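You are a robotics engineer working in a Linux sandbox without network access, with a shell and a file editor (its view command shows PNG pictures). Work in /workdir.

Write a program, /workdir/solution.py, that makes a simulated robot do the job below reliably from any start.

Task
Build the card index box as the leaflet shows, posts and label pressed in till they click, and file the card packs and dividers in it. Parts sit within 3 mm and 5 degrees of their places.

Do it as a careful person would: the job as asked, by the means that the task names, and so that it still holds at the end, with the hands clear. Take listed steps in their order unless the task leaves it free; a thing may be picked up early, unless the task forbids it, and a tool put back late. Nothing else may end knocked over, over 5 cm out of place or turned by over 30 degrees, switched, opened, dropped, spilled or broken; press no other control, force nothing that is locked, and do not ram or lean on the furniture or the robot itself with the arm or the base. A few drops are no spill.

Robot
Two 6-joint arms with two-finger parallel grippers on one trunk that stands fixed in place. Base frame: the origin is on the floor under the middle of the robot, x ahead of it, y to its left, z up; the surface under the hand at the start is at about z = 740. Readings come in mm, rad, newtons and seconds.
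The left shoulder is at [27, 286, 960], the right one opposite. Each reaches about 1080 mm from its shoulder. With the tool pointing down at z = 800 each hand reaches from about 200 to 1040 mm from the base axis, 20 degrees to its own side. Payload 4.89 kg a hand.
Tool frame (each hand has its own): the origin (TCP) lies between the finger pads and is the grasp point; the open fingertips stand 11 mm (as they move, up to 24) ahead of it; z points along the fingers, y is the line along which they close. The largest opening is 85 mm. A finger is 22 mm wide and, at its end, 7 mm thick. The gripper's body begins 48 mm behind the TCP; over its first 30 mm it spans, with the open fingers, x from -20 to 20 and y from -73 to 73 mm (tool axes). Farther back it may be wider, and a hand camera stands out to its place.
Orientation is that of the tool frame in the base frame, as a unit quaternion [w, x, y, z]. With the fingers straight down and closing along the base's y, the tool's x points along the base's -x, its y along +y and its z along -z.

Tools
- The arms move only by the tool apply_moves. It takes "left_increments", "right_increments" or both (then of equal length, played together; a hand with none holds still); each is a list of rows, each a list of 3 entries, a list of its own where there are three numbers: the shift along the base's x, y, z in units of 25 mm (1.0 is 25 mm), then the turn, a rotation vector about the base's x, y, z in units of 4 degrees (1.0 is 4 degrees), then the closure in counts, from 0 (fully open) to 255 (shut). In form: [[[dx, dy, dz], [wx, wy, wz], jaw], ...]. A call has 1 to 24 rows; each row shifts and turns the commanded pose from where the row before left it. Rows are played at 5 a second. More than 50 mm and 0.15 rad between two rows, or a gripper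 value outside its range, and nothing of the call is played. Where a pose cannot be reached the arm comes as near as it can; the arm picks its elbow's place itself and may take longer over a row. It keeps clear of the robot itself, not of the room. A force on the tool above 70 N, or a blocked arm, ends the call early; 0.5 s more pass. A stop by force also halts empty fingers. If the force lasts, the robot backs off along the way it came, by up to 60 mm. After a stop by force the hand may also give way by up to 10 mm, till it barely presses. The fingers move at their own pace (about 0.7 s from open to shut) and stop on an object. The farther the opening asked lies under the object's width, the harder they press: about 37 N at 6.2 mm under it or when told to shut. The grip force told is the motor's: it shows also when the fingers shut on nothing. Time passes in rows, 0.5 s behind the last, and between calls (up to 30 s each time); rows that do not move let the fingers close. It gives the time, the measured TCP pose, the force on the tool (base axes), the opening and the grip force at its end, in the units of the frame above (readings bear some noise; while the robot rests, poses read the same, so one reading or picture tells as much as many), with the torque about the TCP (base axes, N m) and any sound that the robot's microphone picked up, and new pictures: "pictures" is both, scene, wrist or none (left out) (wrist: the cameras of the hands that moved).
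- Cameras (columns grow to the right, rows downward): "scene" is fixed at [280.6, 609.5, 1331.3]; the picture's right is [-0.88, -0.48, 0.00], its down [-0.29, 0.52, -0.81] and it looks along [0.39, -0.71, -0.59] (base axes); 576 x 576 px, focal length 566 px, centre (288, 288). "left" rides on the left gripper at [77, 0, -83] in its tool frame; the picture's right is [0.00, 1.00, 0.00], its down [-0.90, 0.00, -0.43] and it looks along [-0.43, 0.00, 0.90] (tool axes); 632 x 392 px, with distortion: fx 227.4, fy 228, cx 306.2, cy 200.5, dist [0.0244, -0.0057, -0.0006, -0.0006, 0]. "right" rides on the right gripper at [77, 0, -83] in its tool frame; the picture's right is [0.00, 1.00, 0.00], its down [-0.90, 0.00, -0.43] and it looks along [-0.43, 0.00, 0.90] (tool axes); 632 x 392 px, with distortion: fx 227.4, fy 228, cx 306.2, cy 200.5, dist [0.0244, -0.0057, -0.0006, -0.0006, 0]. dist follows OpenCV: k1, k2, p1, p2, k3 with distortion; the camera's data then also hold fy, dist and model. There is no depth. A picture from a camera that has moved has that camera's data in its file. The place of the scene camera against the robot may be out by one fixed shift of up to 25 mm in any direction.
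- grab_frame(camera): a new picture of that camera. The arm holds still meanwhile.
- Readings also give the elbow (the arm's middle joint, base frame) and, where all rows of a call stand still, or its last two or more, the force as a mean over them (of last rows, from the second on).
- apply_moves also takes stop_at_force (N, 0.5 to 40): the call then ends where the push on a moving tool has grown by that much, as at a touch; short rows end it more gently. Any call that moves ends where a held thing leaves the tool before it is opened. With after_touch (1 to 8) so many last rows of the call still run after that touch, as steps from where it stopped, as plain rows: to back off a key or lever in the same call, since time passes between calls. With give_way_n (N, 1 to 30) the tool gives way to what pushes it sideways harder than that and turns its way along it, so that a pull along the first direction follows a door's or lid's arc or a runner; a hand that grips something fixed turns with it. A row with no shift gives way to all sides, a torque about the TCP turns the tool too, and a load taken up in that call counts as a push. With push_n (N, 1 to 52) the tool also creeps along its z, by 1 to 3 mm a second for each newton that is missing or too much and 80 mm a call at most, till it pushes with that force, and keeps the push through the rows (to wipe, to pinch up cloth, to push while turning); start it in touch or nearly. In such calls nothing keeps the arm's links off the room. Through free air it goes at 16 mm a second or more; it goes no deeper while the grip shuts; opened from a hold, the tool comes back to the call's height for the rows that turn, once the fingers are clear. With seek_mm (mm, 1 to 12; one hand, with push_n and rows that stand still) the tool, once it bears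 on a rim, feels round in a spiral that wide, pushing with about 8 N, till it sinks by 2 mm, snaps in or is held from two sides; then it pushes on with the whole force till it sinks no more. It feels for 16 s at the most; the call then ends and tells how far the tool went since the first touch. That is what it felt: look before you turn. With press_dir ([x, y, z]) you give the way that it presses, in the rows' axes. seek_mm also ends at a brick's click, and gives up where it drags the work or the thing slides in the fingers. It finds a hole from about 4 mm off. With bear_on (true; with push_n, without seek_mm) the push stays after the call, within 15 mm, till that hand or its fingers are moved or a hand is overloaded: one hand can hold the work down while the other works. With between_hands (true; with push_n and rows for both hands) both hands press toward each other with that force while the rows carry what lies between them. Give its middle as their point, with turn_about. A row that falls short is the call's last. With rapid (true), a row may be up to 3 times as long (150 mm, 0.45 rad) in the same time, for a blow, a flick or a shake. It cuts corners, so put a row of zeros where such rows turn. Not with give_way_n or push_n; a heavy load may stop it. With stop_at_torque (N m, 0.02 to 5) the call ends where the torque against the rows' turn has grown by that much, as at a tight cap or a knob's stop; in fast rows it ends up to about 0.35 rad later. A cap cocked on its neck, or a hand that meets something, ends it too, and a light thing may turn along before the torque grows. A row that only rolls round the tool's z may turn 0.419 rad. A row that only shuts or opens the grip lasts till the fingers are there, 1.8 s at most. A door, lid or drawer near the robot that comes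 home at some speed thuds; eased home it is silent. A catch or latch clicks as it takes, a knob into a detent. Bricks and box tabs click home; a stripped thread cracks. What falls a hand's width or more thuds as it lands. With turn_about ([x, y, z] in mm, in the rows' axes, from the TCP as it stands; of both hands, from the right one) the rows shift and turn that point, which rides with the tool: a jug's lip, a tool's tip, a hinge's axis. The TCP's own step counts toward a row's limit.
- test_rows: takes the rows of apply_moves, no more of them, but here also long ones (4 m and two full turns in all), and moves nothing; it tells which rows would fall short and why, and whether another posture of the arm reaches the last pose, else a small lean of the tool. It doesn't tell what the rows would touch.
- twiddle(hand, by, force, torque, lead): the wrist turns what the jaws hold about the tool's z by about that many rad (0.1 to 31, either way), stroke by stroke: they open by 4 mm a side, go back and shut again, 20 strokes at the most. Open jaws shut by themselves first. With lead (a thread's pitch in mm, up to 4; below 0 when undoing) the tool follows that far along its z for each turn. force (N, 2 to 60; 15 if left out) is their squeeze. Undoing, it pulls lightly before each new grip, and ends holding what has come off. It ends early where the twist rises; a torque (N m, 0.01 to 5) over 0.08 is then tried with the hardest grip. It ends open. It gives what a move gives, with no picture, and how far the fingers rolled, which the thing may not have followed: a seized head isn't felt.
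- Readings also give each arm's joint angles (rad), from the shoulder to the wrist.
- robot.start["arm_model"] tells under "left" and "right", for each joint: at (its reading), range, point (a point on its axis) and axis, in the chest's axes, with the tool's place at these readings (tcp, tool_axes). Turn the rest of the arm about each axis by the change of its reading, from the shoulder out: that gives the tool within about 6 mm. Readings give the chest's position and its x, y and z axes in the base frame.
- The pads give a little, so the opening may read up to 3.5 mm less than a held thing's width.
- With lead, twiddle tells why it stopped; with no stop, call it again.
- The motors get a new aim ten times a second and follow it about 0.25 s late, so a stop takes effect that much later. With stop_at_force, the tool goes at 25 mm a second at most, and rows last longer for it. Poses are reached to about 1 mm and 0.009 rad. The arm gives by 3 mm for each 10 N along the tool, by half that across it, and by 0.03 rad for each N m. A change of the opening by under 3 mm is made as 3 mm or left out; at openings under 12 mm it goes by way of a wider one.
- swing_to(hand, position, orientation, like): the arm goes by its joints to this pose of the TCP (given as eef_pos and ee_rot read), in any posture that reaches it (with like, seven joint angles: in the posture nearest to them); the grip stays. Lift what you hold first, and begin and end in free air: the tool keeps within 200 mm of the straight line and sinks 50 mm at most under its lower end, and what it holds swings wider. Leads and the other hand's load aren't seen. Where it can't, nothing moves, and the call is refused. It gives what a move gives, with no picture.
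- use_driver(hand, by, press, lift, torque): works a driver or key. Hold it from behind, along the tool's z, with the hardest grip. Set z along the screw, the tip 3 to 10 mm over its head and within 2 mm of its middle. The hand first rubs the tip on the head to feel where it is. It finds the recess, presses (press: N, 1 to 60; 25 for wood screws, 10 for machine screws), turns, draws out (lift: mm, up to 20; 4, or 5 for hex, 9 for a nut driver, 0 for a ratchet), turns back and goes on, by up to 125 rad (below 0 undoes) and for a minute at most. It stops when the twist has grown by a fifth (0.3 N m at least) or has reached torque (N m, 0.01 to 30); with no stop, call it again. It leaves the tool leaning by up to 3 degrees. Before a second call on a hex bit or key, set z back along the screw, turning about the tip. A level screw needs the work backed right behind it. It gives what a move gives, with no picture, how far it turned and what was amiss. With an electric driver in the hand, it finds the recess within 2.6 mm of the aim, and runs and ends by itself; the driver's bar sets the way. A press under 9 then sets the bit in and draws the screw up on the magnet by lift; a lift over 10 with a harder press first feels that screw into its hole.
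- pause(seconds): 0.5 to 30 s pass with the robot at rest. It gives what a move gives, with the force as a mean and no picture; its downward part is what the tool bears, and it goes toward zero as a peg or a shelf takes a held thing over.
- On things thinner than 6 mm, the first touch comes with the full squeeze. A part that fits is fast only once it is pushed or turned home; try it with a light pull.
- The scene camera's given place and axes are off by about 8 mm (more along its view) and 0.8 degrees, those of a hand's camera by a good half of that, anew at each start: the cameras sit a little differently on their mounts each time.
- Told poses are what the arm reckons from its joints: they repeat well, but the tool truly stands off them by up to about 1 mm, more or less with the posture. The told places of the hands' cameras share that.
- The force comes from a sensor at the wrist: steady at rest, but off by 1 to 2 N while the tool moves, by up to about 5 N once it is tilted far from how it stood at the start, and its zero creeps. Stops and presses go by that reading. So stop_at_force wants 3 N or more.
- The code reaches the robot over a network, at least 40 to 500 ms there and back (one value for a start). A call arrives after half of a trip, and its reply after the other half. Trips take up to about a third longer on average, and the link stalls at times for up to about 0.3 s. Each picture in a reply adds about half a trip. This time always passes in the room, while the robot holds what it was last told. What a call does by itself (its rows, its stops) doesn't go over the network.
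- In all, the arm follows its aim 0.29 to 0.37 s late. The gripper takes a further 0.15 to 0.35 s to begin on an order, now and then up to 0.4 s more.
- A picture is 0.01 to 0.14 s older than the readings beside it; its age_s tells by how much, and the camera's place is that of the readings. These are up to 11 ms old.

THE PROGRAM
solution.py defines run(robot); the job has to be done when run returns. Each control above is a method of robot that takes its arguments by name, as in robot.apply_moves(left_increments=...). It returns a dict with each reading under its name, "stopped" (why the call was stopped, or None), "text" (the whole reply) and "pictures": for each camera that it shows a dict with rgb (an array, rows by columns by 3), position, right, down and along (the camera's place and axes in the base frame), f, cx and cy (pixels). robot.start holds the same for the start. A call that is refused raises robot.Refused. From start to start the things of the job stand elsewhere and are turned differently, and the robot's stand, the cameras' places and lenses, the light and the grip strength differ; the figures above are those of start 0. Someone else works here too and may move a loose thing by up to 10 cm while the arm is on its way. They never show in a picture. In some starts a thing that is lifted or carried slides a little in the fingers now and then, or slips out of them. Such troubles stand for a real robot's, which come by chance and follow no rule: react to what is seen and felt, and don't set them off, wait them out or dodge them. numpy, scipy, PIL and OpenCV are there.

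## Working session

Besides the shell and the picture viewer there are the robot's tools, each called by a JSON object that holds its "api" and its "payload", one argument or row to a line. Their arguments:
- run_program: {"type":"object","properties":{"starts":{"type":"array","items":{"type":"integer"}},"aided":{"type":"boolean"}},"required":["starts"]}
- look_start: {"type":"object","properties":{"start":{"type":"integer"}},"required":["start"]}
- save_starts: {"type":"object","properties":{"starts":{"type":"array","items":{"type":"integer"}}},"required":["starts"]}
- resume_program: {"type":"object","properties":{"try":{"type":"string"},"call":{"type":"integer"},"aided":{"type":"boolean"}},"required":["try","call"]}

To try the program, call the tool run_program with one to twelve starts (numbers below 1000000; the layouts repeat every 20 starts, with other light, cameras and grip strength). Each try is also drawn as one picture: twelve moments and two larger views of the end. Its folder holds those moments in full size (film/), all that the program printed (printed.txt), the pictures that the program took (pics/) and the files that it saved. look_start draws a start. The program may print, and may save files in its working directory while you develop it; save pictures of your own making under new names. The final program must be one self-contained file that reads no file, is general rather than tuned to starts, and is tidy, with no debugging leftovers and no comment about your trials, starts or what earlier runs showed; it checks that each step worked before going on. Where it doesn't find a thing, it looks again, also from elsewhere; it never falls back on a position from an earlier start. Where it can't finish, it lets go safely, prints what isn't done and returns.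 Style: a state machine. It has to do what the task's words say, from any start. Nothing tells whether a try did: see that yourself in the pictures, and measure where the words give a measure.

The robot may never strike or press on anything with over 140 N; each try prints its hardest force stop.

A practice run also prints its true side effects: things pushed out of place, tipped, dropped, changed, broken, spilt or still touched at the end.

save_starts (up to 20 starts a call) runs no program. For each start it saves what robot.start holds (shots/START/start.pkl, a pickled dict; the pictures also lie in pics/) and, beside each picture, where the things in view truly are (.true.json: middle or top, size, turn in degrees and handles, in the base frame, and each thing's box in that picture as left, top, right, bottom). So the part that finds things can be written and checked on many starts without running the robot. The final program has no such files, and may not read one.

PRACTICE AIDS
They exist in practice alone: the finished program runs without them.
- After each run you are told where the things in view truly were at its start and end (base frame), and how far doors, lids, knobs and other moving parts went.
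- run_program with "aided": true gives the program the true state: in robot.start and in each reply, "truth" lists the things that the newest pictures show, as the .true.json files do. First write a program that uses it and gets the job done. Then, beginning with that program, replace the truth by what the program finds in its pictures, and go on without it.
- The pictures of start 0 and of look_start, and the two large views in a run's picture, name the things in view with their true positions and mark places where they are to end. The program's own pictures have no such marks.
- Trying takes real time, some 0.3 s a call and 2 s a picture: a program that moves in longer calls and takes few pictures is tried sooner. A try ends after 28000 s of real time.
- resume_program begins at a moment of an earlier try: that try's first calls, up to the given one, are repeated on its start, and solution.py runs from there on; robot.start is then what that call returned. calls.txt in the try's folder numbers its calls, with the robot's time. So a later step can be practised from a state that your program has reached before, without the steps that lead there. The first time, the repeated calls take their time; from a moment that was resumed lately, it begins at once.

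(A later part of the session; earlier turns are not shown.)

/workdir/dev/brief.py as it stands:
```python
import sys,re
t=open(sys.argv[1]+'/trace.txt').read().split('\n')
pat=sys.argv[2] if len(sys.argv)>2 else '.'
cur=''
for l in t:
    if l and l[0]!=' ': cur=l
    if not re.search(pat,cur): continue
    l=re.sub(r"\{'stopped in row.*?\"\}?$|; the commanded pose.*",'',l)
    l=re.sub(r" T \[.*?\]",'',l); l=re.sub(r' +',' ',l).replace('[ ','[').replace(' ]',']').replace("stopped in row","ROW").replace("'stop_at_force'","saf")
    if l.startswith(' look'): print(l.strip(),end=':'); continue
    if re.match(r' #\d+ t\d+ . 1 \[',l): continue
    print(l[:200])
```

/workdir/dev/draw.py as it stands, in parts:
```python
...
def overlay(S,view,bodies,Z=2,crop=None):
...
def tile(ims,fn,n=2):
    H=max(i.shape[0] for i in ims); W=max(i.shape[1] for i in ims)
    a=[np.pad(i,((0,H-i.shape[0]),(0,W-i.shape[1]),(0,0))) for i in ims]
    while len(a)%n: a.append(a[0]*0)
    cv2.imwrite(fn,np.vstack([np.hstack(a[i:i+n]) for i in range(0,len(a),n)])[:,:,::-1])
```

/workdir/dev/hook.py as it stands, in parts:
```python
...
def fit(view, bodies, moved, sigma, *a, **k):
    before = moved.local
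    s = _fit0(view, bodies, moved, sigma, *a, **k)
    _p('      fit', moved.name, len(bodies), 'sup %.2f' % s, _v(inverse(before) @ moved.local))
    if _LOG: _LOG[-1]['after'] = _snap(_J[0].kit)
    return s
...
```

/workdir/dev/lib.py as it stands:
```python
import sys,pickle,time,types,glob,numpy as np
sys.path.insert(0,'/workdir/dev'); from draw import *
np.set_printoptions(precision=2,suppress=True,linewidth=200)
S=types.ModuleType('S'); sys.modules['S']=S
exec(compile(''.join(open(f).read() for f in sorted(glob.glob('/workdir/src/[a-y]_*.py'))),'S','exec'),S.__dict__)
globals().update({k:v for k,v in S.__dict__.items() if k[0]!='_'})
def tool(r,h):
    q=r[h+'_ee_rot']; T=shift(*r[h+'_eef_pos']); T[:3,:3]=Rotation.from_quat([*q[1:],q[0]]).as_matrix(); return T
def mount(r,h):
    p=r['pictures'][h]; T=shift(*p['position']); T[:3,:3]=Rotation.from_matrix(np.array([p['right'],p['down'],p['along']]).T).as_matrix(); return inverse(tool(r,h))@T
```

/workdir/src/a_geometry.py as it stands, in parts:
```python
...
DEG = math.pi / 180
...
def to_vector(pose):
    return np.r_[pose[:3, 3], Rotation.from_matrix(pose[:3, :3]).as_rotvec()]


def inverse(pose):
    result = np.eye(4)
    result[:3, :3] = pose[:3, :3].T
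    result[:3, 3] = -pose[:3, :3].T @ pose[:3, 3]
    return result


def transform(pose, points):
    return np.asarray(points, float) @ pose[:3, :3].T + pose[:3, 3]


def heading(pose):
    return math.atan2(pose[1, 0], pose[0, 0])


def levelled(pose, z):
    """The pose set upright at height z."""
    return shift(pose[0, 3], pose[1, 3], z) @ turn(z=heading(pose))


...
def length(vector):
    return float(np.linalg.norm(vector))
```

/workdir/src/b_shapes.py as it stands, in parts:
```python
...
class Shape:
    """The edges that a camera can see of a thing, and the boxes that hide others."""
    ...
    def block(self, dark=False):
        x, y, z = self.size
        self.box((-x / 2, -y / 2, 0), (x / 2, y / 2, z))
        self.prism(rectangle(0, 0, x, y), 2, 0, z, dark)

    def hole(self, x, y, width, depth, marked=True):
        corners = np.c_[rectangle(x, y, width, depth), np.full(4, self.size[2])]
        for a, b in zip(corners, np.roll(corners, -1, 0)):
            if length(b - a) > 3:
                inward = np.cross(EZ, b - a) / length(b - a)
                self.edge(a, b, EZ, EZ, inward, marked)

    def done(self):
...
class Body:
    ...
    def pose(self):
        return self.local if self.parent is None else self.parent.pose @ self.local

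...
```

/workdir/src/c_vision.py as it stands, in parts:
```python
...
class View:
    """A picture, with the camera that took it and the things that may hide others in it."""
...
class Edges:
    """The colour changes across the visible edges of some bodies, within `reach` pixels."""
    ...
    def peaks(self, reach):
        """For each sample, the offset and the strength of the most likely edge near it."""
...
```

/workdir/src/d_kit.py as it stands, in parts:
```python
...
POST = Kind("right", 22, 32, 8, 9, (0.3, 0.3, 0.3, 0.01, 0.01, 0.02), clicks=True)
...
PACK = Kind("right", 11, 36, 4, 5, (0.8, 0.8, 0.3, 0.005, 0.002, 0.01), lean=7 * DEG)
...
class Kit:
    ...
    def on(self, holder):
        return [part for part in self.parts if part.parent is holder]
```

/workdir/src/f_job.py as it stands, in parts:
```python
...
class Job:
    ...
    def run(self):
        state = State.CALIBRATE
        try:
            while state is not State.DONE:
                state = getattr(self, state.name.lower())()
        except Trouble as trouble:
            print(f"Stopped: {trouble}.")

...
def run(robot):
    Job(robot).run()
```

{"api": "run_program", "payload": {
  "starts": [0,1,2],
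  "aided": true
}}

```text
start 0: the program ran to its end; ended at 137 s after 58 calls; force stops 0; side effects: index post is still touched; picture: runs/011_start0/film.png
truly, at the start (base frame, mm): index box base middle [601.0, 23.0, 748.0], turned -134.0 degrees; long box panel middle [530.0, 255.0, 775.0], turned -90.0 degrees; short box panel middle [572.0, 255.0, 775.0], turned -90.0 degrees; long box panel middle [614.0, 255.0, 775.0], turned -90.0 degrees; short box panel middle [656.0, 255.0, 775.0], turned -90.0 degrees; red divider middle [695.0, 255.0, 795.0], turned -90.0 degrees; blue divider middle [737.0, 255.0, 795.0], turned -90.0 degrees; green divider middle [779.0, 255.0, 795.0], turned -90.0 degrees; pink card pack middle [769.0, -215.0, 784.0], turned -90.0 degrees; blue card pack middle [713.0, -215.0, 784.0], turned -90.0 degrees; green card pack middle [657.0, -215.0, 784.0], turned -90.0 degrees; grooved corner post middle [595.0, -149.0, 780.0], turned -90.0 degrees; grooved corner post middle [595.0, -193.0, 780.0], turned -90.0 degrees; grooved corner post middle [595.0, -237.0, 780.0], turned -90.0 degrees; grooved corner post middle [595.0, -281.0, 780.0], turned -90.0 degrees; brass label holder middle [537.0, -215.0, 763.0], turned -90.0 degrees
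truly, at the end (base frame, mm): index box base middle [624.0, -59.0, 975.0], turned 180.0 degrees; long box panel middle [530.0, 255.0, 775.0], turned -90.0 degrees; short box panel middle [572.0, 255.0, 775.0], turned -90.0 degrees; long box panel middle [614.0, 255.0, 775.0], turned -90.0 degrees; short box panel middle [656.0, 255.0, 775.0], turned -90.0 degrees; red divider middle [695.0, 255.0, 795.0], turned -90.0 degrees; blue divider middle [737.0, 255.0, 795.0], turned -90.0 degrees; green divider middle [779.0, 255.0, 795.0], turned -90.0 degrees; pink card pack middle [769.0, -215.0, 784.0], turned -90.0 degrees; blue card pack middle [713.0, -215.0, 784.0], turned -90.0 degrees; green card pack middle [657.0, -215.0, 784.0], turned -90.0 degrees; grooved corner post middle [702.0, -129.0, 1001.0], turned -180.0 degrees; grooved corner post middle [595.0, -193.0, 780.0], turned -90.0 degrees; grooved corner post middle [595.0, -237.0, 780.0], turned -90.0 degrees; grooved corner post middle [595.0, -281.0, 780.0], turned -90.0 degrees; brass label holder middle [537.0, -215.0, 763.0], turned -90.0 degrees
Stopped: the base was not found.
cpu 13 s, 58 calls, 25 looks

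start 1: the program ran to its end; ended at 1015 s after 463 calls; force stops 0; side effects: index divider blue is still touched; picture: runs/011_start1/film.png
truly, at the start (base frame, mm): index box base middle [643.0, -7.0, 748.0], turned 93.0 degrees; long box panel middle [530.0, 255.0, 775.0], turned -90.0 degrees; short box panel middle [572.0, 255.0, 775.0], turned -90.0 degrees; long box panel middle [614.0, 255.0, 775.0], turned -90.0 degrees; short box panel middle [656.0, 255.0, 775.0], turned -90.0 degrees; red divider middle [695.0, 255.0, 795.0], turned -90.0 degrees; blue divider middle [737.0, 255.0, 795.0], turned -90.0 degrees; green divider middle [779.0, 255.0, 795.0], turned -90.0 degrees; pink card pack middle [769.0, -215.0, 784.0], turned -90.0 degrees; blue card pack middle [713.0, -215.0, 784.0], turned -90.0 degrees; green card pack middle [657.0, -215.0, 784.0], turned -90.0 degrees; grooved corner post middle [595.0, -149.0, 780.0], turned -90.0 degrees; grooved corner post middle [595.0, -193.0, 780.0], turned -90.0 degrees; grooved corner post middle [595.0, -237.0, 780.0], turned -90.0 degrees; grooved corner post middle [595.0, -281.0, 780.0], turned -90.0 degrees; brass label holder middle [537.0, -215.0, 763.0], turned -90.0 degrees
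truly, at the end (base frame, mm): index box base middle [644.0, -7.0, 748.0], turned 93.0 degrees; long box panel middle [574.0, -11.0, 785.0], turned 93.0 degrees; short box panel middle [640.0, -83.0, 785.0], turned -177.0 degrees; long box panel middle [698.0, -4.0, 785.0], turned 93.0 degrees; short box panel middle [632.0, 67.0, 785.0], turned 3.0 degrees; red divider middle [694.0, 255.0, 795.0], turned -90.0 degrees; blue divider middle [651.0, -8.0, 813.0], turned 93.0 degrees; green divider middle [611.0, -10.0, 797.0], turned 93.0 degrees; pink card pack middle [769.0, -215.0, 784.0], turned -90.0 degrees; blue card pack middle [633.0, -8.0, 790.0], turned 93.0 degrees; green card pack middle [596.0, -10.0, 790.0], turned 93.0 degrees; grooved corner post middle [578.0, -86.0, 782.0], turned 93.0 degrees; grooved corner post middle [570.0, 64.0, 782.0], turned 93.0 degrees; grooved corner post middle [702.0, -79.0, 782.0], turned 93.0 degrees; grooved corner post middle [694.0, 71.0, 782.0], turned 93.0 degrees; brass label holder middle [718.0, -3.0, 765.0], turned 93.0 degrees
Stopped: the blue divider does not go in.
cpu 38 s, 463 calls, 95 looks

start 2: the program ran to its end; ended at 914 s after 390 calls; force stops 0; side effects: index back is still touched; picture: runs/011_start2/film.png
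truly, at the start (base frame, mm): index box base middle [621.0, -85.0, 748.0], turned 64.0 degrees; long box panel middle [480.0, 155.0, 775.0], turned -90.0 degrees; short box panel middle [522.0, 155.0, 775.0], turned -90.0 degrees; long box panel middle [564.0, 155.0, 775.0], turned -90.0 degrees; short box panel middle [606.0, 155.0, 775.0], turned -90.0 degrees; red divider middle [645.0, 155.0, 795.0], turned -90.0 degrees; blue divider middle [687.0, 155.0, 795.0], turned -90.0 degrees; green divider middle [729.0, 155.0, 795.0], turned -90.0 degrees; pink card pack middle [719.0, -315.0, 784.0], turned -90.0 degrees; blue card pack middle [663.0, -315.0, 784.0], turned -90.0 degrees; green card pack middle [607.0, -315.0, 784.0], turned -90.0 degrees; grooved corner post middle [545.0, -249.0, 780.0], turned -90.0 degrees; grooved corner post middle [545.0, -293.0, 780.0], turned -90.0 degrees; grooved corner post middle [545.0, -337.0, 780.0], turned -90.0 degrees; grooved corner post middle [545.0, -381.0, 780.0], turned -90.0 degrees; brass label holder middle [487.0, -315.0, 763.0], turned -90.0 degrees
truly, at the end (base frame, mm): index box base middle [623.0, -84.0, 748.0], turned 64.0 degrees; long box panel middle [560.0, -53.0, 785.0], turned 64.0 degrees; short box panel middle [523.0, 155.0, 775.0], turned -90.0 degrees; long box panel middle [675.0, -101.0, 856.0], turned 64.0 degrees; short box panel middle [607.0, 155.0, 775.0], turned -90.0 degrees; red divider middle [645.0, 155.0, 795.0], turned -90.0 degrees; blue divider middle [688.0, 155.0, 795.0], turned -90.0 degrees; green divider middle [730.0, 155.0, 795.0], turned -90.0 degrees; pink card pack middle [719.0, -315.0, 784.0], turned -90.0 degrees; blue card pack middle [663.0,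 -315.0, 784.0], turned -90.0 degrees; green card pack middle [607.0, -315.0, 784.0], turned -90.0 degrees; grooved corner post middle [527.0, -120.0, 782.0], turned 64.0 degrees; grooved corner post middle [593.0, 14.0, 782.0], turned 64.0 degrees; grooved corner post middle [639.0, -175.0, 782.0], turned 64.0 degrees; grooved corner post middle [705.0, -40.0, 782.0], turned 64.0 degrees; brass label holder middle [690.0, -116.0, 765.0], turned 64.0 degrees
Stopped: the front panel does not go in.
cpu 71 s, 390 calls, 108 looks
```

```bash
cd /workdir; python3 dev/brief.py runs/011_start0 '(ALIGN|INSERT)' | cut -c1-170; echo =====; grep -E '^[A-Z]' runs/011_start1/trace.txt | awk '{printf "%s ", substr($1,1,3); if ($1=="CHECK") print $2,$3}'; echo;  grep -E '^[A-Z]' runs/011_start2/trace.txt | awk '{printf "%s ", substr($1,1,3); if ($1=="CHECK") print $2,$3}'; echo; python3 dev/brief.py runs/011_start1 '(GRASP|CARRY|ALIGN|INSERT) blue div' | grep -v ' l 2 ' | cut -c1-170 | head -50
```

```text
ALIGN post 1
 #40 t101 r 14 {saf: 6} [702.4 27.5 834.9] e [-0.19 0.14 -1.23] F [-0.7 0.1 -0.2] gap 16.1 36.6 
look 17: fit post 1 1 sup 0.83 [-0.44 -0.31 0.15 -0.04 -0.05 -0.03]
 fit base 1 sup 0.89 [-0.25 0.06 -0.07 -0.07 -0.08 0.06]
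 -> off seat [1.08 0.02 17.66 -0.12 -0.19 0.27]
INSERT post 1
 #42 t104 r 2 [703.4 28.2 827.7] e [-0.08 0.1 -0.] F [0.1 0.3 -0.4] gap 16.1 36.4 
 #43 t105 r 4 {saf: 9} [703.2 28.4 822.2] e [-0.28 0.3 6.49] F [0.4 -0.2 -3.3] gap 16.1 37.2 ROW 4 (right hand): touch
 #44 t107 r 2 [703.7 28.5 838.4] e [0.5 0.1 2.7] F [0.5 0.7 -3.9] gap 16.1 36.9 
 -> off seat [-0.74 -0.06 20.7 -0.07 0.07 0.29]
ALIGN post 1
 #45 t108 r 1 {saf: 6} [703.2 27.8 837.7] e [-0.02 -0.25 2.] F [0.1 -0.4 -4.7] gap 16.1 36.9 
look 18: fit post 1 1 sup 0.74 [-0.52 -0.05 -0.02 0.1 0.08 0.08]
 fit base 1 sup 0.48 [-10.83 -4.9 2.85 -0.04 -0.02 -0.5]
 -> off seat [0.25 0.31 19.87 -0.3 -0.3 -0.15]
=====
CAL NEX FIN GRA CAR ALI INS ALI INS ALI INS REL PRE CHE post 1
NEX FIN GRA CAR ALI INS ALI INS REL PRE CHE post 2
NEX FIN GRA CAR ALI INS REL PRE CHE post 3
NEX FIN GRA CAR ALI INS ALI INS ALI INS REL PRE CHE post 4
NEX FIN GRA CAR ALI INS REL PRE CHE label holder
NEX FIN GRA CAR ALI INS REL CHE back panel
NEX FIN FIN GRA CAR ALI INS REL CHE front panel
NEX FIN GRA CAR ALI INS REL CHE left panel
NEX FIN FIN FIN FIN FIN GRA CAR ALI INS REL CHE right panel
NEX FIN GRA CAR ALI INS REL CHE green pack
NEX FIN GRA CAR ALI INS REL CHE green divider
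NEX FIN GRA CAR ALI INS REL CHE blue pack
NEX FIN FIN FIN FIN FIN GRA CAR ALI INS ALI INS ALI INS ALI INS ALI INS ALI INS 
CAL NEX FIN GRA CAR ALI INS ALI INS REL PRE CHE post 1
NEX FIN GRA CAR ALI INS REL PRE CHE post 2
NEX FIN GRA CAR ALI INS REL PRE CHE post 3
NEX FIN GRA CAR ALI INS REL PRE CHE post 4
NEX FIN GRA CAR ALI INS REL PRE CHE label holder
NEX FIN GRA CAR ALI INS ALI INS REL CHE back panel
NEX FIN FIN FIN FIN FIN FIN FIN FIN FIN FIN FIN FIN FIN FIN FIN FIN FIN FIN FIN FIN FIN FIN FIN FIN FIN FIN FIN FIN FIN GRA CAR ALI INS ALI INS ALI INS ALI INS ALI INS ALI INS 
GRASP blue divider
 #386 t903 l 5 {saf: 8} [737.9 254.6 855.7] e [-0.73 0.64 0.09] F [0.2 -0.2 0.5] gap 19.9 0.0 
 #387 t906 l 4 [738. 254.6 855.7] e [-0.63 0.64 0.09] F [0.8 0.2 0.] gap 1.9 33.4 
 #388 t907 l 4 [738. 254.6 875.4] e [-0.63 0.64 -0.21] F [0.3 0.1 -0.9] gap 1.9 33.5 
CARRY blue divider
 #389 t913 l 24 [666.4 42.6 974.9] e [16.22 51.84 -0.1] F [0.2 -0.1 -0.1] gap 1.9 33.6 
 #390 t915 l 6 [649.7 -8.4 974.7] e [-0.48 0.84 -0.3] F [0.3 0.2 -0.2] gap 1.9 33.0 
look 88: fit blue divider 1 sup 0.87 [-0.89 0.08 0.04 0.08 0.2 0.]
 fit base 6 sup 0.78 [0.64 -0.39 0.09 0.04 0.05 0.26]
ALIGN blue divider
 #392 t922 l 11 {saf: 6} [649.2 -6.5 874.9] e [-1.46 0.97 0.83] F [0.2 0.2 -0.1] gap 1.9 33.7 
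look 89: fit blue divider 1 sup 0.83 [-0.46 0.26 -0.01 0.1 0.15 0.17]
 fit base 6 sup 0.79 [0.44 -0.35 -0.17 -0.17 -0.09 0.04]
 -> off seat [1.25 1.15 19.26 0.22 0.19 -0.19]
INSERT blue divider
 #402 t935 l 5 {saf: 5} [650.8 -8.4 865.8] e [-0.22 -1.05 11.75] F [0. 0. 0.9] gap 1.9 33.1 ROW 3 (left hand): touch
 -> off seat [-0.32 -0.18 18.33 0.01 -0.16 0.27]
ALIGN blue divider
 #404 t937 l 1 {saf: 6} [650.9 -8.3 874.] e [0.25 -0.62 0.13] F [0.1 0. -0.5] gap 1.9 33.2 
look 90: fit blue divider 1 sup 0.77 [0.53 0.3 -0.04 0.21 -0.09 0.35]
 fit base 6 sup 0.90 [-0.13 0.1 -0.06 -0.14 -0.08 -0.04]
 -> off seat [1.19 -1.02 18.19 0.04 -0.39 0.02]
INSERT blue divider
 #414 t951 l 5 {saf: 5} [651.3 -9.2 865.9] e [0.11 0.34 11.79] F [0. 0.2 1.] gap 1.9 33.8 ROW 3 (left hand): touch
 -> off seat [0.23 0.5 18.2 0.09 -0.41 -0.]
ALIGN blue divider
 #416 t953 l 1 {saf: 6} [649.4 -8.2 873.9] e [-1.1 0.15 -0.11] F [0.3 0. -0.4] gap 1.9 33.0 
look 91: fit blue divider 1 sup 0.77 [0.55 0.22 -0. 0.07 -0.15 0.11]
 fit base 6 sup 0.89 [0.05 0.18 0.04 -0.06 -0.01 0.02]
 -> off seat [0.43 -0.38 18.21 -0.49 -0.16 -0.24]
INSERT blue divider
 #426 t966 l 4 {saf: 5} [650.9 -8.4 865.4] e [-0.66 -0.76 10.7] F [0.1 0.3 0.9] gap 1.9 33.1 ROW 3 (left hand): touch
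 -> off seat [-0.04 -0.38 17.93 -0.04 -0.14 -0.01]
ALIGN blue divider
 #428 t969 l 1 {saf: 6} [651. -8.3 873.9] e [0.33 -0.28 -0.17] F [0.4 0.4 -0.9] gap 1.9 33.2 
look 92: fit blue divider 1 sup 0.79 [-0.01 0.24 -0. 0.08 0.01 0.14]
 fit base 6 sup 0.85 [-0.14 0.04 -0. -0.1 -0.09 -0.01]
 -> off seat [-0.08 -0.89 18.08 0.01 0.02 0.14]
INSERT blue divider
 #438 t982 l 5 {saf: 5} [649.6 -8. 865.6] e [-0.76 -0.52 11.55] F [0.6 0. 0.7] gap 1.9 33.4 ROW 3 (left hand): touch
 -> off seat [0.14 0.44 17.57 -0.3 0.11 0.11]
ALIGN blue divider
 #440 t984 l 1 {saf: 6} [650.6 -7.2 873.6] e [0.07 0.88 -0.43] F [0.1 0.1 -0.6] gap 1.9 32.8 
look 93: fit blue divider 1 sup 0.81 [-0.33 0.24 -0.02 0.14 0.12 0.29]
 fit base 6 sup 0.88 [0.3 -0.16 -0.02 -0.04 -0.15 0.03]
 -> off seat [1.11 -0.96 17.83 -0.18 -0.15 0.26]
INSERT blue divider
 #450 t998 l 4 {saf: 5} [650.2 -7.8 865.] e [-0.44 -0.28 10.68] F [0.4 -0.2 -0.3] gap 1.9 33.7 ROW 3 (left hand): touch
 -> off seat [0.57 0.15 18.39 -0.08 -0.13 0.14]
ALIGN blue divider
```

```bash
cd /workdir; cat >> dev/lib.py <<'E'
class Log:
    def __init__(s,run):
        s.run=run if run.startswith('/') else '/workdir/runs/'+run; s.L=pickle.load(open(s.run+'/log.pkl','rb')); s.kit=Kit()
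        s.files=[f for f in sorted(glob.glob(s.run+'/pics/*.png'),key=lambda f:int(f.split('/')[-1].split('_')[0])) if not f.split('/')[-1].startswith('000_')]
    def view(s,i,when='after'):
        e=s.L[i]; K=s.kit; names={b.name:b for b in K.bodies}
        hand=types.SimpleNamespace(pose=e['tool'],side=e['side'])
        for n,(p,loc) in e[when].items():
            b=names[n]; b.parent=None if p is None else names.get(p,hand); b.local=loc
        pic=dict(e['pic']); pic['rgb']=cv2.imread(s.files[i])[:,:,::-1]
        s.n=names; s.e=e
        return View(pic,e['tool'],e['mount'],e['gap'],e['white'],K.bodies)
    def show(s,i,Z=2,crop=None,when='after',only=None):
        v=s.view(i,when); im=overlay(S,v,[b for b in s.kit.bodies if only is None or any(o in b.name for o in only)],Z,crop)
        im=np.ascontiguousarray(im); cv2.putText(im,'%d %s'%(i,s.e['part']),(5,20),0,.7,(255,255,0),2); return im
E
cat > dev/show.py <<'E'
from lib import *
# show.py run i,j,k [Z] [x0,y0,x1,y1]
g=Log(sys.argv[1]); Z=int(sys.argv[3]) if len(sys.argv)>3 else 2
crop=[int(a) for a in sys.argv[4].split(',')] if len(sys.argv)>4 else None
ims=[g.show(int(i),Z,crop) for i in sys.argv[2].split(',')]
tile(ims,'/workdir/pics/a.png',max(1,min(len(ims),2000//ims[0].shape[1])))
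E
python3 dev/brief.py runs/011_start1 'FIND blue div' | grep -v '#' | cut -c1-150 | head -24; python3 dev/show.py 011_start1 79,87,88,89 2 70,0,550,392
```

```text
FIND blue divider
look 79: fit panel rack 3 sup 0.55 [2.07 0.43 0.86 0.75 0.6 -0.71]
look 80: fit panel rack 3 sup 0.84 [-0.95 -0.96 0.13 1.54 -0.21 0.02]
 fit panel rack 3 sup 0.84 [17.05 -0.96 0.13 1.54 -0.2 0.02]
 fit panel rack 3 sup 0.84 [-18.95 -0.97 0.12 1.53 -0.21 0.]
FIND blue divider
look 81: fit panel rack 3 sup 0.60 [-0.24 0.61 0.63 0.73 -0.16 -0.11]
look 82: fit panel rack 3 sup 0.85 [-0.09 -1.08 0.12 1.51 -0.21 0.02]
 fit panel rack 3 sup 0.85 [17.9 -1.09 0.12 1.51 -0.21 0.02]
 fit panel rack 3 sup 0.85 [-18.1 -1.08 0.12 1.51 -0.21 0.02]
FIND blue divider
look 83: fit panel rack 3 sup 0.58 [-0.27 0.67 0.72 0.78 -0.19 0.03]
look 84: fit panel rack 3 sup 0.85 [-6.37 -0.7 0.19 1.54 -0.24 0.01]
 fit panel rack 3 sup 0.85 [11.62 -0.7 0.2 1.54 -0.24 0.01]
 fit panel rack 3 sup 0.48 [-16.23 -2.32 -11.31 -0.87 0.41 -3.07]
FIND blue divider
look 85: fit panel rack 3 sup 0.56 [-0.28 0.55 0.9 0.78 -0.19 0.03]
look 86: fit panel rack 3 sup 0.85 [-3.48 -0.64 0.67 1.63 -0.31 0.02]
 fit panel rack 3 sup 0.85 [14.52 -0.64 0.67 1.63 -0.31 0.02]
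 fit panel rack 3 sup 0.40 [-6.05 -1.04 -3.32 0.71 -0.63 -2.75]
FIND blue divider
look 87: fit panel rack 3 sup 0.64 [0.13 0.43 0.62 0.73 -0.09 -0.01]
 fit blue divider 1 sup 0.88 [0.03 0.1 -0.01 1.62 -0. -0.03]
```

View /workdir/pics/a.png

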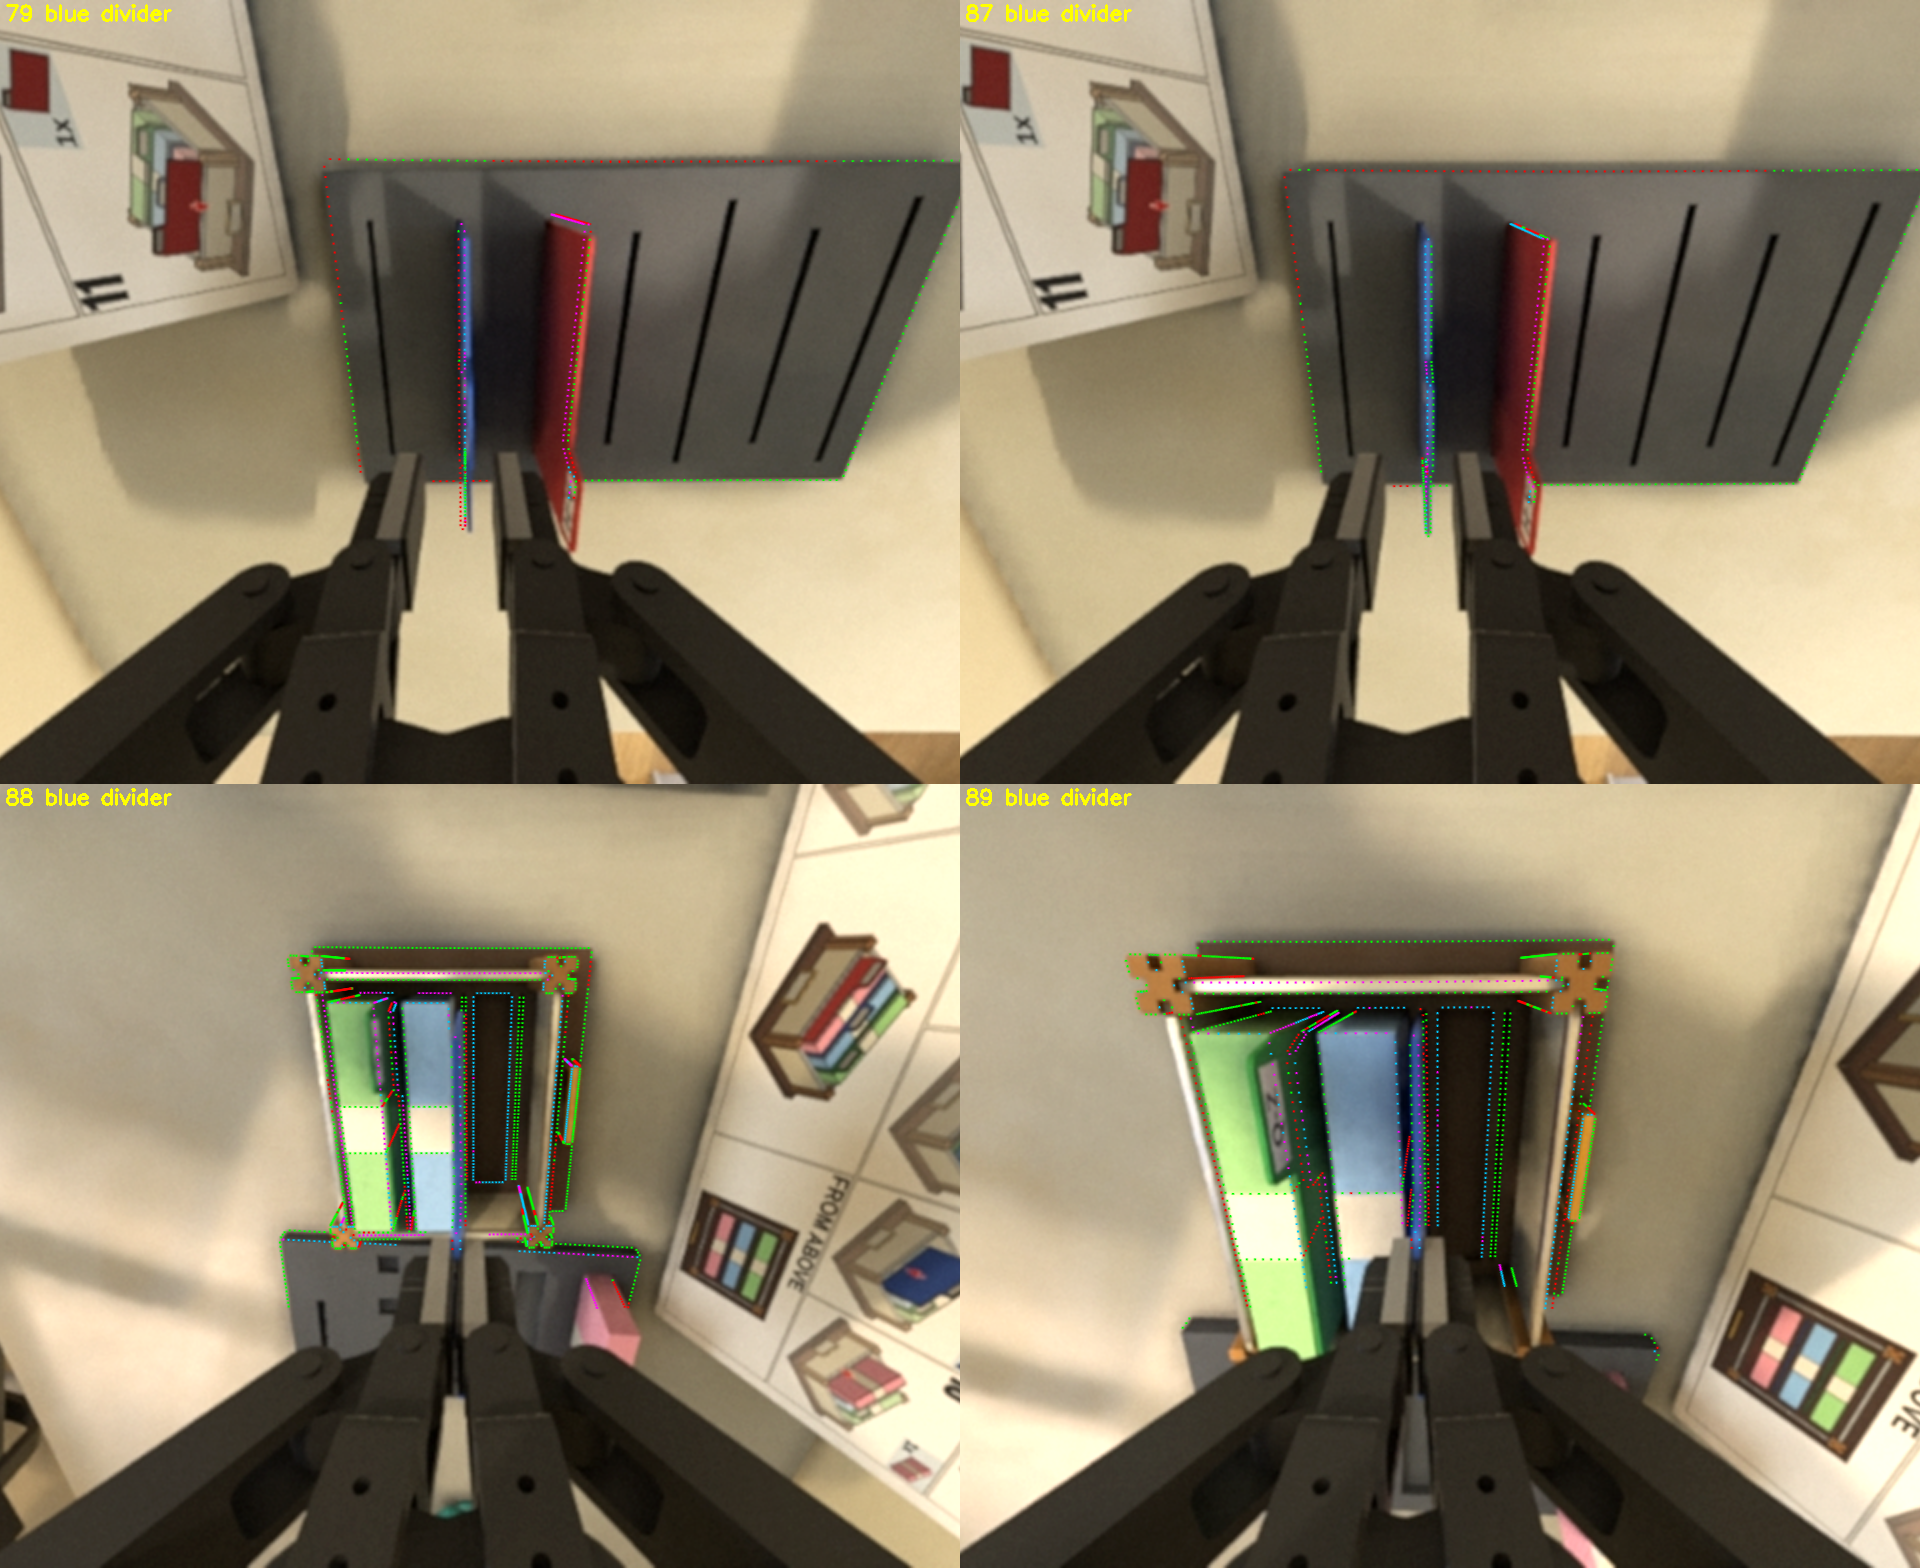

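```bash
cd /workdir; cat > dev/t4.py <<'E'
from lib import *
import collections
def mk(height,holes):
    s=Shape((170,290,height),3); s.block(dark=True)
    for h in holes: s.hole(*h)
    return s.done()
PH=[(0,-126,142.4,3.5),(0,-84,116.4,3.5),(0,-42,142.4,3.5),(0,0,116.4,3.5),(0,42,128.4,2.5),(0,84,128.4,2.5),(0,126,128.4,2.5)]
CH=[(0,-118,51,6)]+[(x,-60,17,17) for x in (-66,-22,22,66)]+[(0,y,129,24) for y in (2,58,114)]
R=collections.defaultdict(list)
for run in ('009_start0','011_start1','011_start2'):
    g=Log(run); g.kit.panel_rack.shape=mk(18,PH); g.kit.card_rack.shape=mk(14,CH)
    for i,e in enumerate(g.L):
        for rack,H in ((g.kit.panel_rack,PH),(g.kit.card_rack,CH)):
            v=g.view(i)
            if not rack.known or length(v.camera[:2,3]-rack.pose[:2,3])>200 or v.camera[2,3]>1050: continue
            rack.local=levelled(rack.local,740)
            sup=fit(v,[rack]+[p for p in g.kit.on(rack) if p.kind in (POST,PACK)],rack,(20,20,2,.004,.004,.2),(4,4,2,0,0,.03))
            d=rack.local
            print(run[4:],i,rack.name[:4],'%.2f'%sup,d[:3,3],to_vector(inverse(levelled(d,740))@d)[3:5]/DEG,round(heading(d)/DEG,2)) if i%3==0 else 0
            E=Edges(v,[rack],2); off,st=E.peaks(2); P=transform(inverse(rack.pose),E.points); rate=E.rate@rack.pose[:3,:3]
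            for k,(x,y,w,dp) in enumerate(H+[(0,0,170,290)]):
                for ax,sg in ((0,-1),(0,1),(1,-1),(1,1)):
                    c=(x,y)[ax]+sg*(w,dp)[ax]/2
                    m=(abs(P[:,ax]-c)<.01)&(abs(P[:,1-ax]-(x,y)[1-ax])<(w,dp)[1-ax]/2)&(st>0)&(P[:,2]>10)
                    if m.sum()>0: R[rack.name,k,ax,sg].append(np.median(off[m]/rate[m,ax])*sg)
for n in ('panel rack','card rack'):
    for k in range(9):
        print(n,k,[('%.2f'%np.median(R[n,k,ax,sg]) if R[n,k,ax,sg] else '-') for ax,sg in ((0,-1),(0,1),(1,-1),(1,1))],len(R[n,k,1,1]))
E
python3 dev/t4.py
```

```text
start0 15 card 0.83 [ 654.91 -215.76  739.4 ] [ 0.01 -0.17] -90.27
start0 18 card 0.72 [ 654.72 -215.92  739.05] [-0.03 -0.07] -90.21
start0 21 card 0.78 [ 654.62 -215.73  739.73] [-0.02 -0.05] -90.27
start0 27 card 0.83 [ 655.58 -215.23  739.53] [ 0.03 -0.05] -90.25
start0 36 pane 0.65 [653.06 251.91 742.59] [-0.13  0.05] -89.93
start0 39 card 0.79 [ 654.77 -215.17  739.82] [ 0.06 -0.13] -90.12
start0 48 pane 0.83 [654.66 254.94 739.51] [ 0.1  -0.06] -90.1
start0 54 card 0.76 [ 654.55 -215.69  739.44] [ 0.01 -0.23] -90.24
start0 60 card 0.77 [ 655.24 -214.94  739.7 ] [ 0.11 -0.12] -90.27
start1 15 card 0.85 [ 655.18 -216.46  739.82] [ 0.18 -0.02] -90.24
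start1 21 card 0.82 [ 654.99 -216.3   739.72] [0.12 0.03] -90.21
start1 30 card 0.86 [ 655.22 -216.36  739.8 ] [ 0.12 -0.03] -90.22
start1 36 card 0.65 [ 655.11 -216.61  740.04] [ 0.26 -0.12] -90.37
start1 45 pane 0.86 [655.2  251.2  739.78] [ 0.2  -0.38] -89.71
start1 51 pane 0.75 [655.77 252.27 740.71] [0.09 0.03] -89.88
start1 54 card 0.87 [ 656.17 -215.59  740.56] [ 0.07 -0.01] -89.95
start1 57 pane 0.95 [655.62 254.49 740.23] [ 0.09 -0.14] -89.87
start1 63 pane 0.86 [655.58 254.91 740.2 ] [ 0.06 -0.07] -89.94
start1 69 pane 0.00 [654.16 254.95 740.  ] [0. 0.] -89.99
start1 75 card 0.75 [ 655.24 -216.25  740.07] [ 0.19 -0.06] -90.19
start1 78 pane 0.00 [654.31 254.32 740.  ] [0. 0.] -89.97
start1 81 pane 0.82 [655.29 250.4  740.23] [0.19 0.05] -90.0
start1 87 pane 0.88 [655.32 253.68 740.37] [0.17 0.01] -89.98
start1 90 pane 0.00 [654.62 253.96 740.  ] [0. 0.] -89.99
start1 93 pane 0.00 [654.62 253.96 740.  ] [0. 0.] -89.99
start2 15 card 0.89 [ 604.96 -315.42  739.53] [ 0.09 -0.15] -90.0
start2 18 card 0.74 [ 605.14 -315.29  739.15] [-0.02 -0.13] -90.05
start2 24 card 0.93 [ 605.25 -315.34  739.38] [ 0.05 -0.02] -90.06
start2 27 card 0.83 [ 604.85 -314.98  739.23] [-0.05 -0.06] -90.01
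start2 42 pane 0.79 [605.77 157.83 738.98] [ 0.25 -0.03] -90.16
start2 48 pane 0.81 [605.92 155.7  739.07] [ 0.13 -0.  ] -90.24
start2 57 pane 0.82 [605.57 156.43 738.72] [0.09 0.37] -90.47
start2 66 pane 0.81 [605.93 155.61 738.96] [0.11 0.02] -90.25
start2 72 pane 0.84 [605.95 155.88 739.39] [ 0.2  -0.12] -90.1
start2 78 pane 0.79 [605.85 156.44 738.84] [0.1  0.31] -90.47
start2 84 pane 0.77 [605.68 155.77 738.96] [0.08 0.15] -90.34
start2 90 pane 0.79 [605.7  156.72 738.32] [0.09 0.57] -90.63
start2 96 pane 0.81 [605.97 156.12 738.84] [0.1  0.18] -90.39
start2 102 card 0.79 [ 605.51 -314.48  739.38] [ 0.02 -0.06] -89.97
start2 105 card 0.79 [ 605.37 -314.65  739.12] [ 0.   -0.11] -90.01
panel rack 0 ['-0.24', '0.21', '0.25', '0.05'] 47
panel rack 1 ['0.06', '0.32', '0.01', '0.02'] 13
panel rack 2 ['0.25', '0.21', '0.01', '0.04'] 17
panel rack 3 ['0.28', '-0.03', '-0.10', '-0.06'] 7
panel rack 4 ['-', '-', '-', '-'] 0
panel rack 5 ['-', '-', '-', '-'] 0
panel rack 6 ['-', '-', '0.18', '0.13'] 6
panel rack 7 ['0.04', '0.12', '-0.14', '0.00'] 49
panel rack 8 ['-', '-', '-', '-'] 0
card rack 0 ['0.47', '0.22', '0.04', '-0.31'] 6
card rack 1 ['0.35', '0.18', '0.41', '0.17'] 27
card rack 2 ['0.40', '0.30', '0.43', '0.09'] 20
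card rack 3 ['0.41', '0.26', '0.46', '0.19'] 14
card rack 4 ['0.36', '0.25', '0.31', '0.31'] 10
card rack 5 ['0.93', '0.83', '1.61', '0.05'] 6
card rack 6 ['1.12', '1.12', '1.71', '-'] 0
card rack 7 ['1.09', '1.06', '1.62', '-'] 0
card rack 8 ['-0.03', '-0.05', '-0.08', '-0.17'] 34
```

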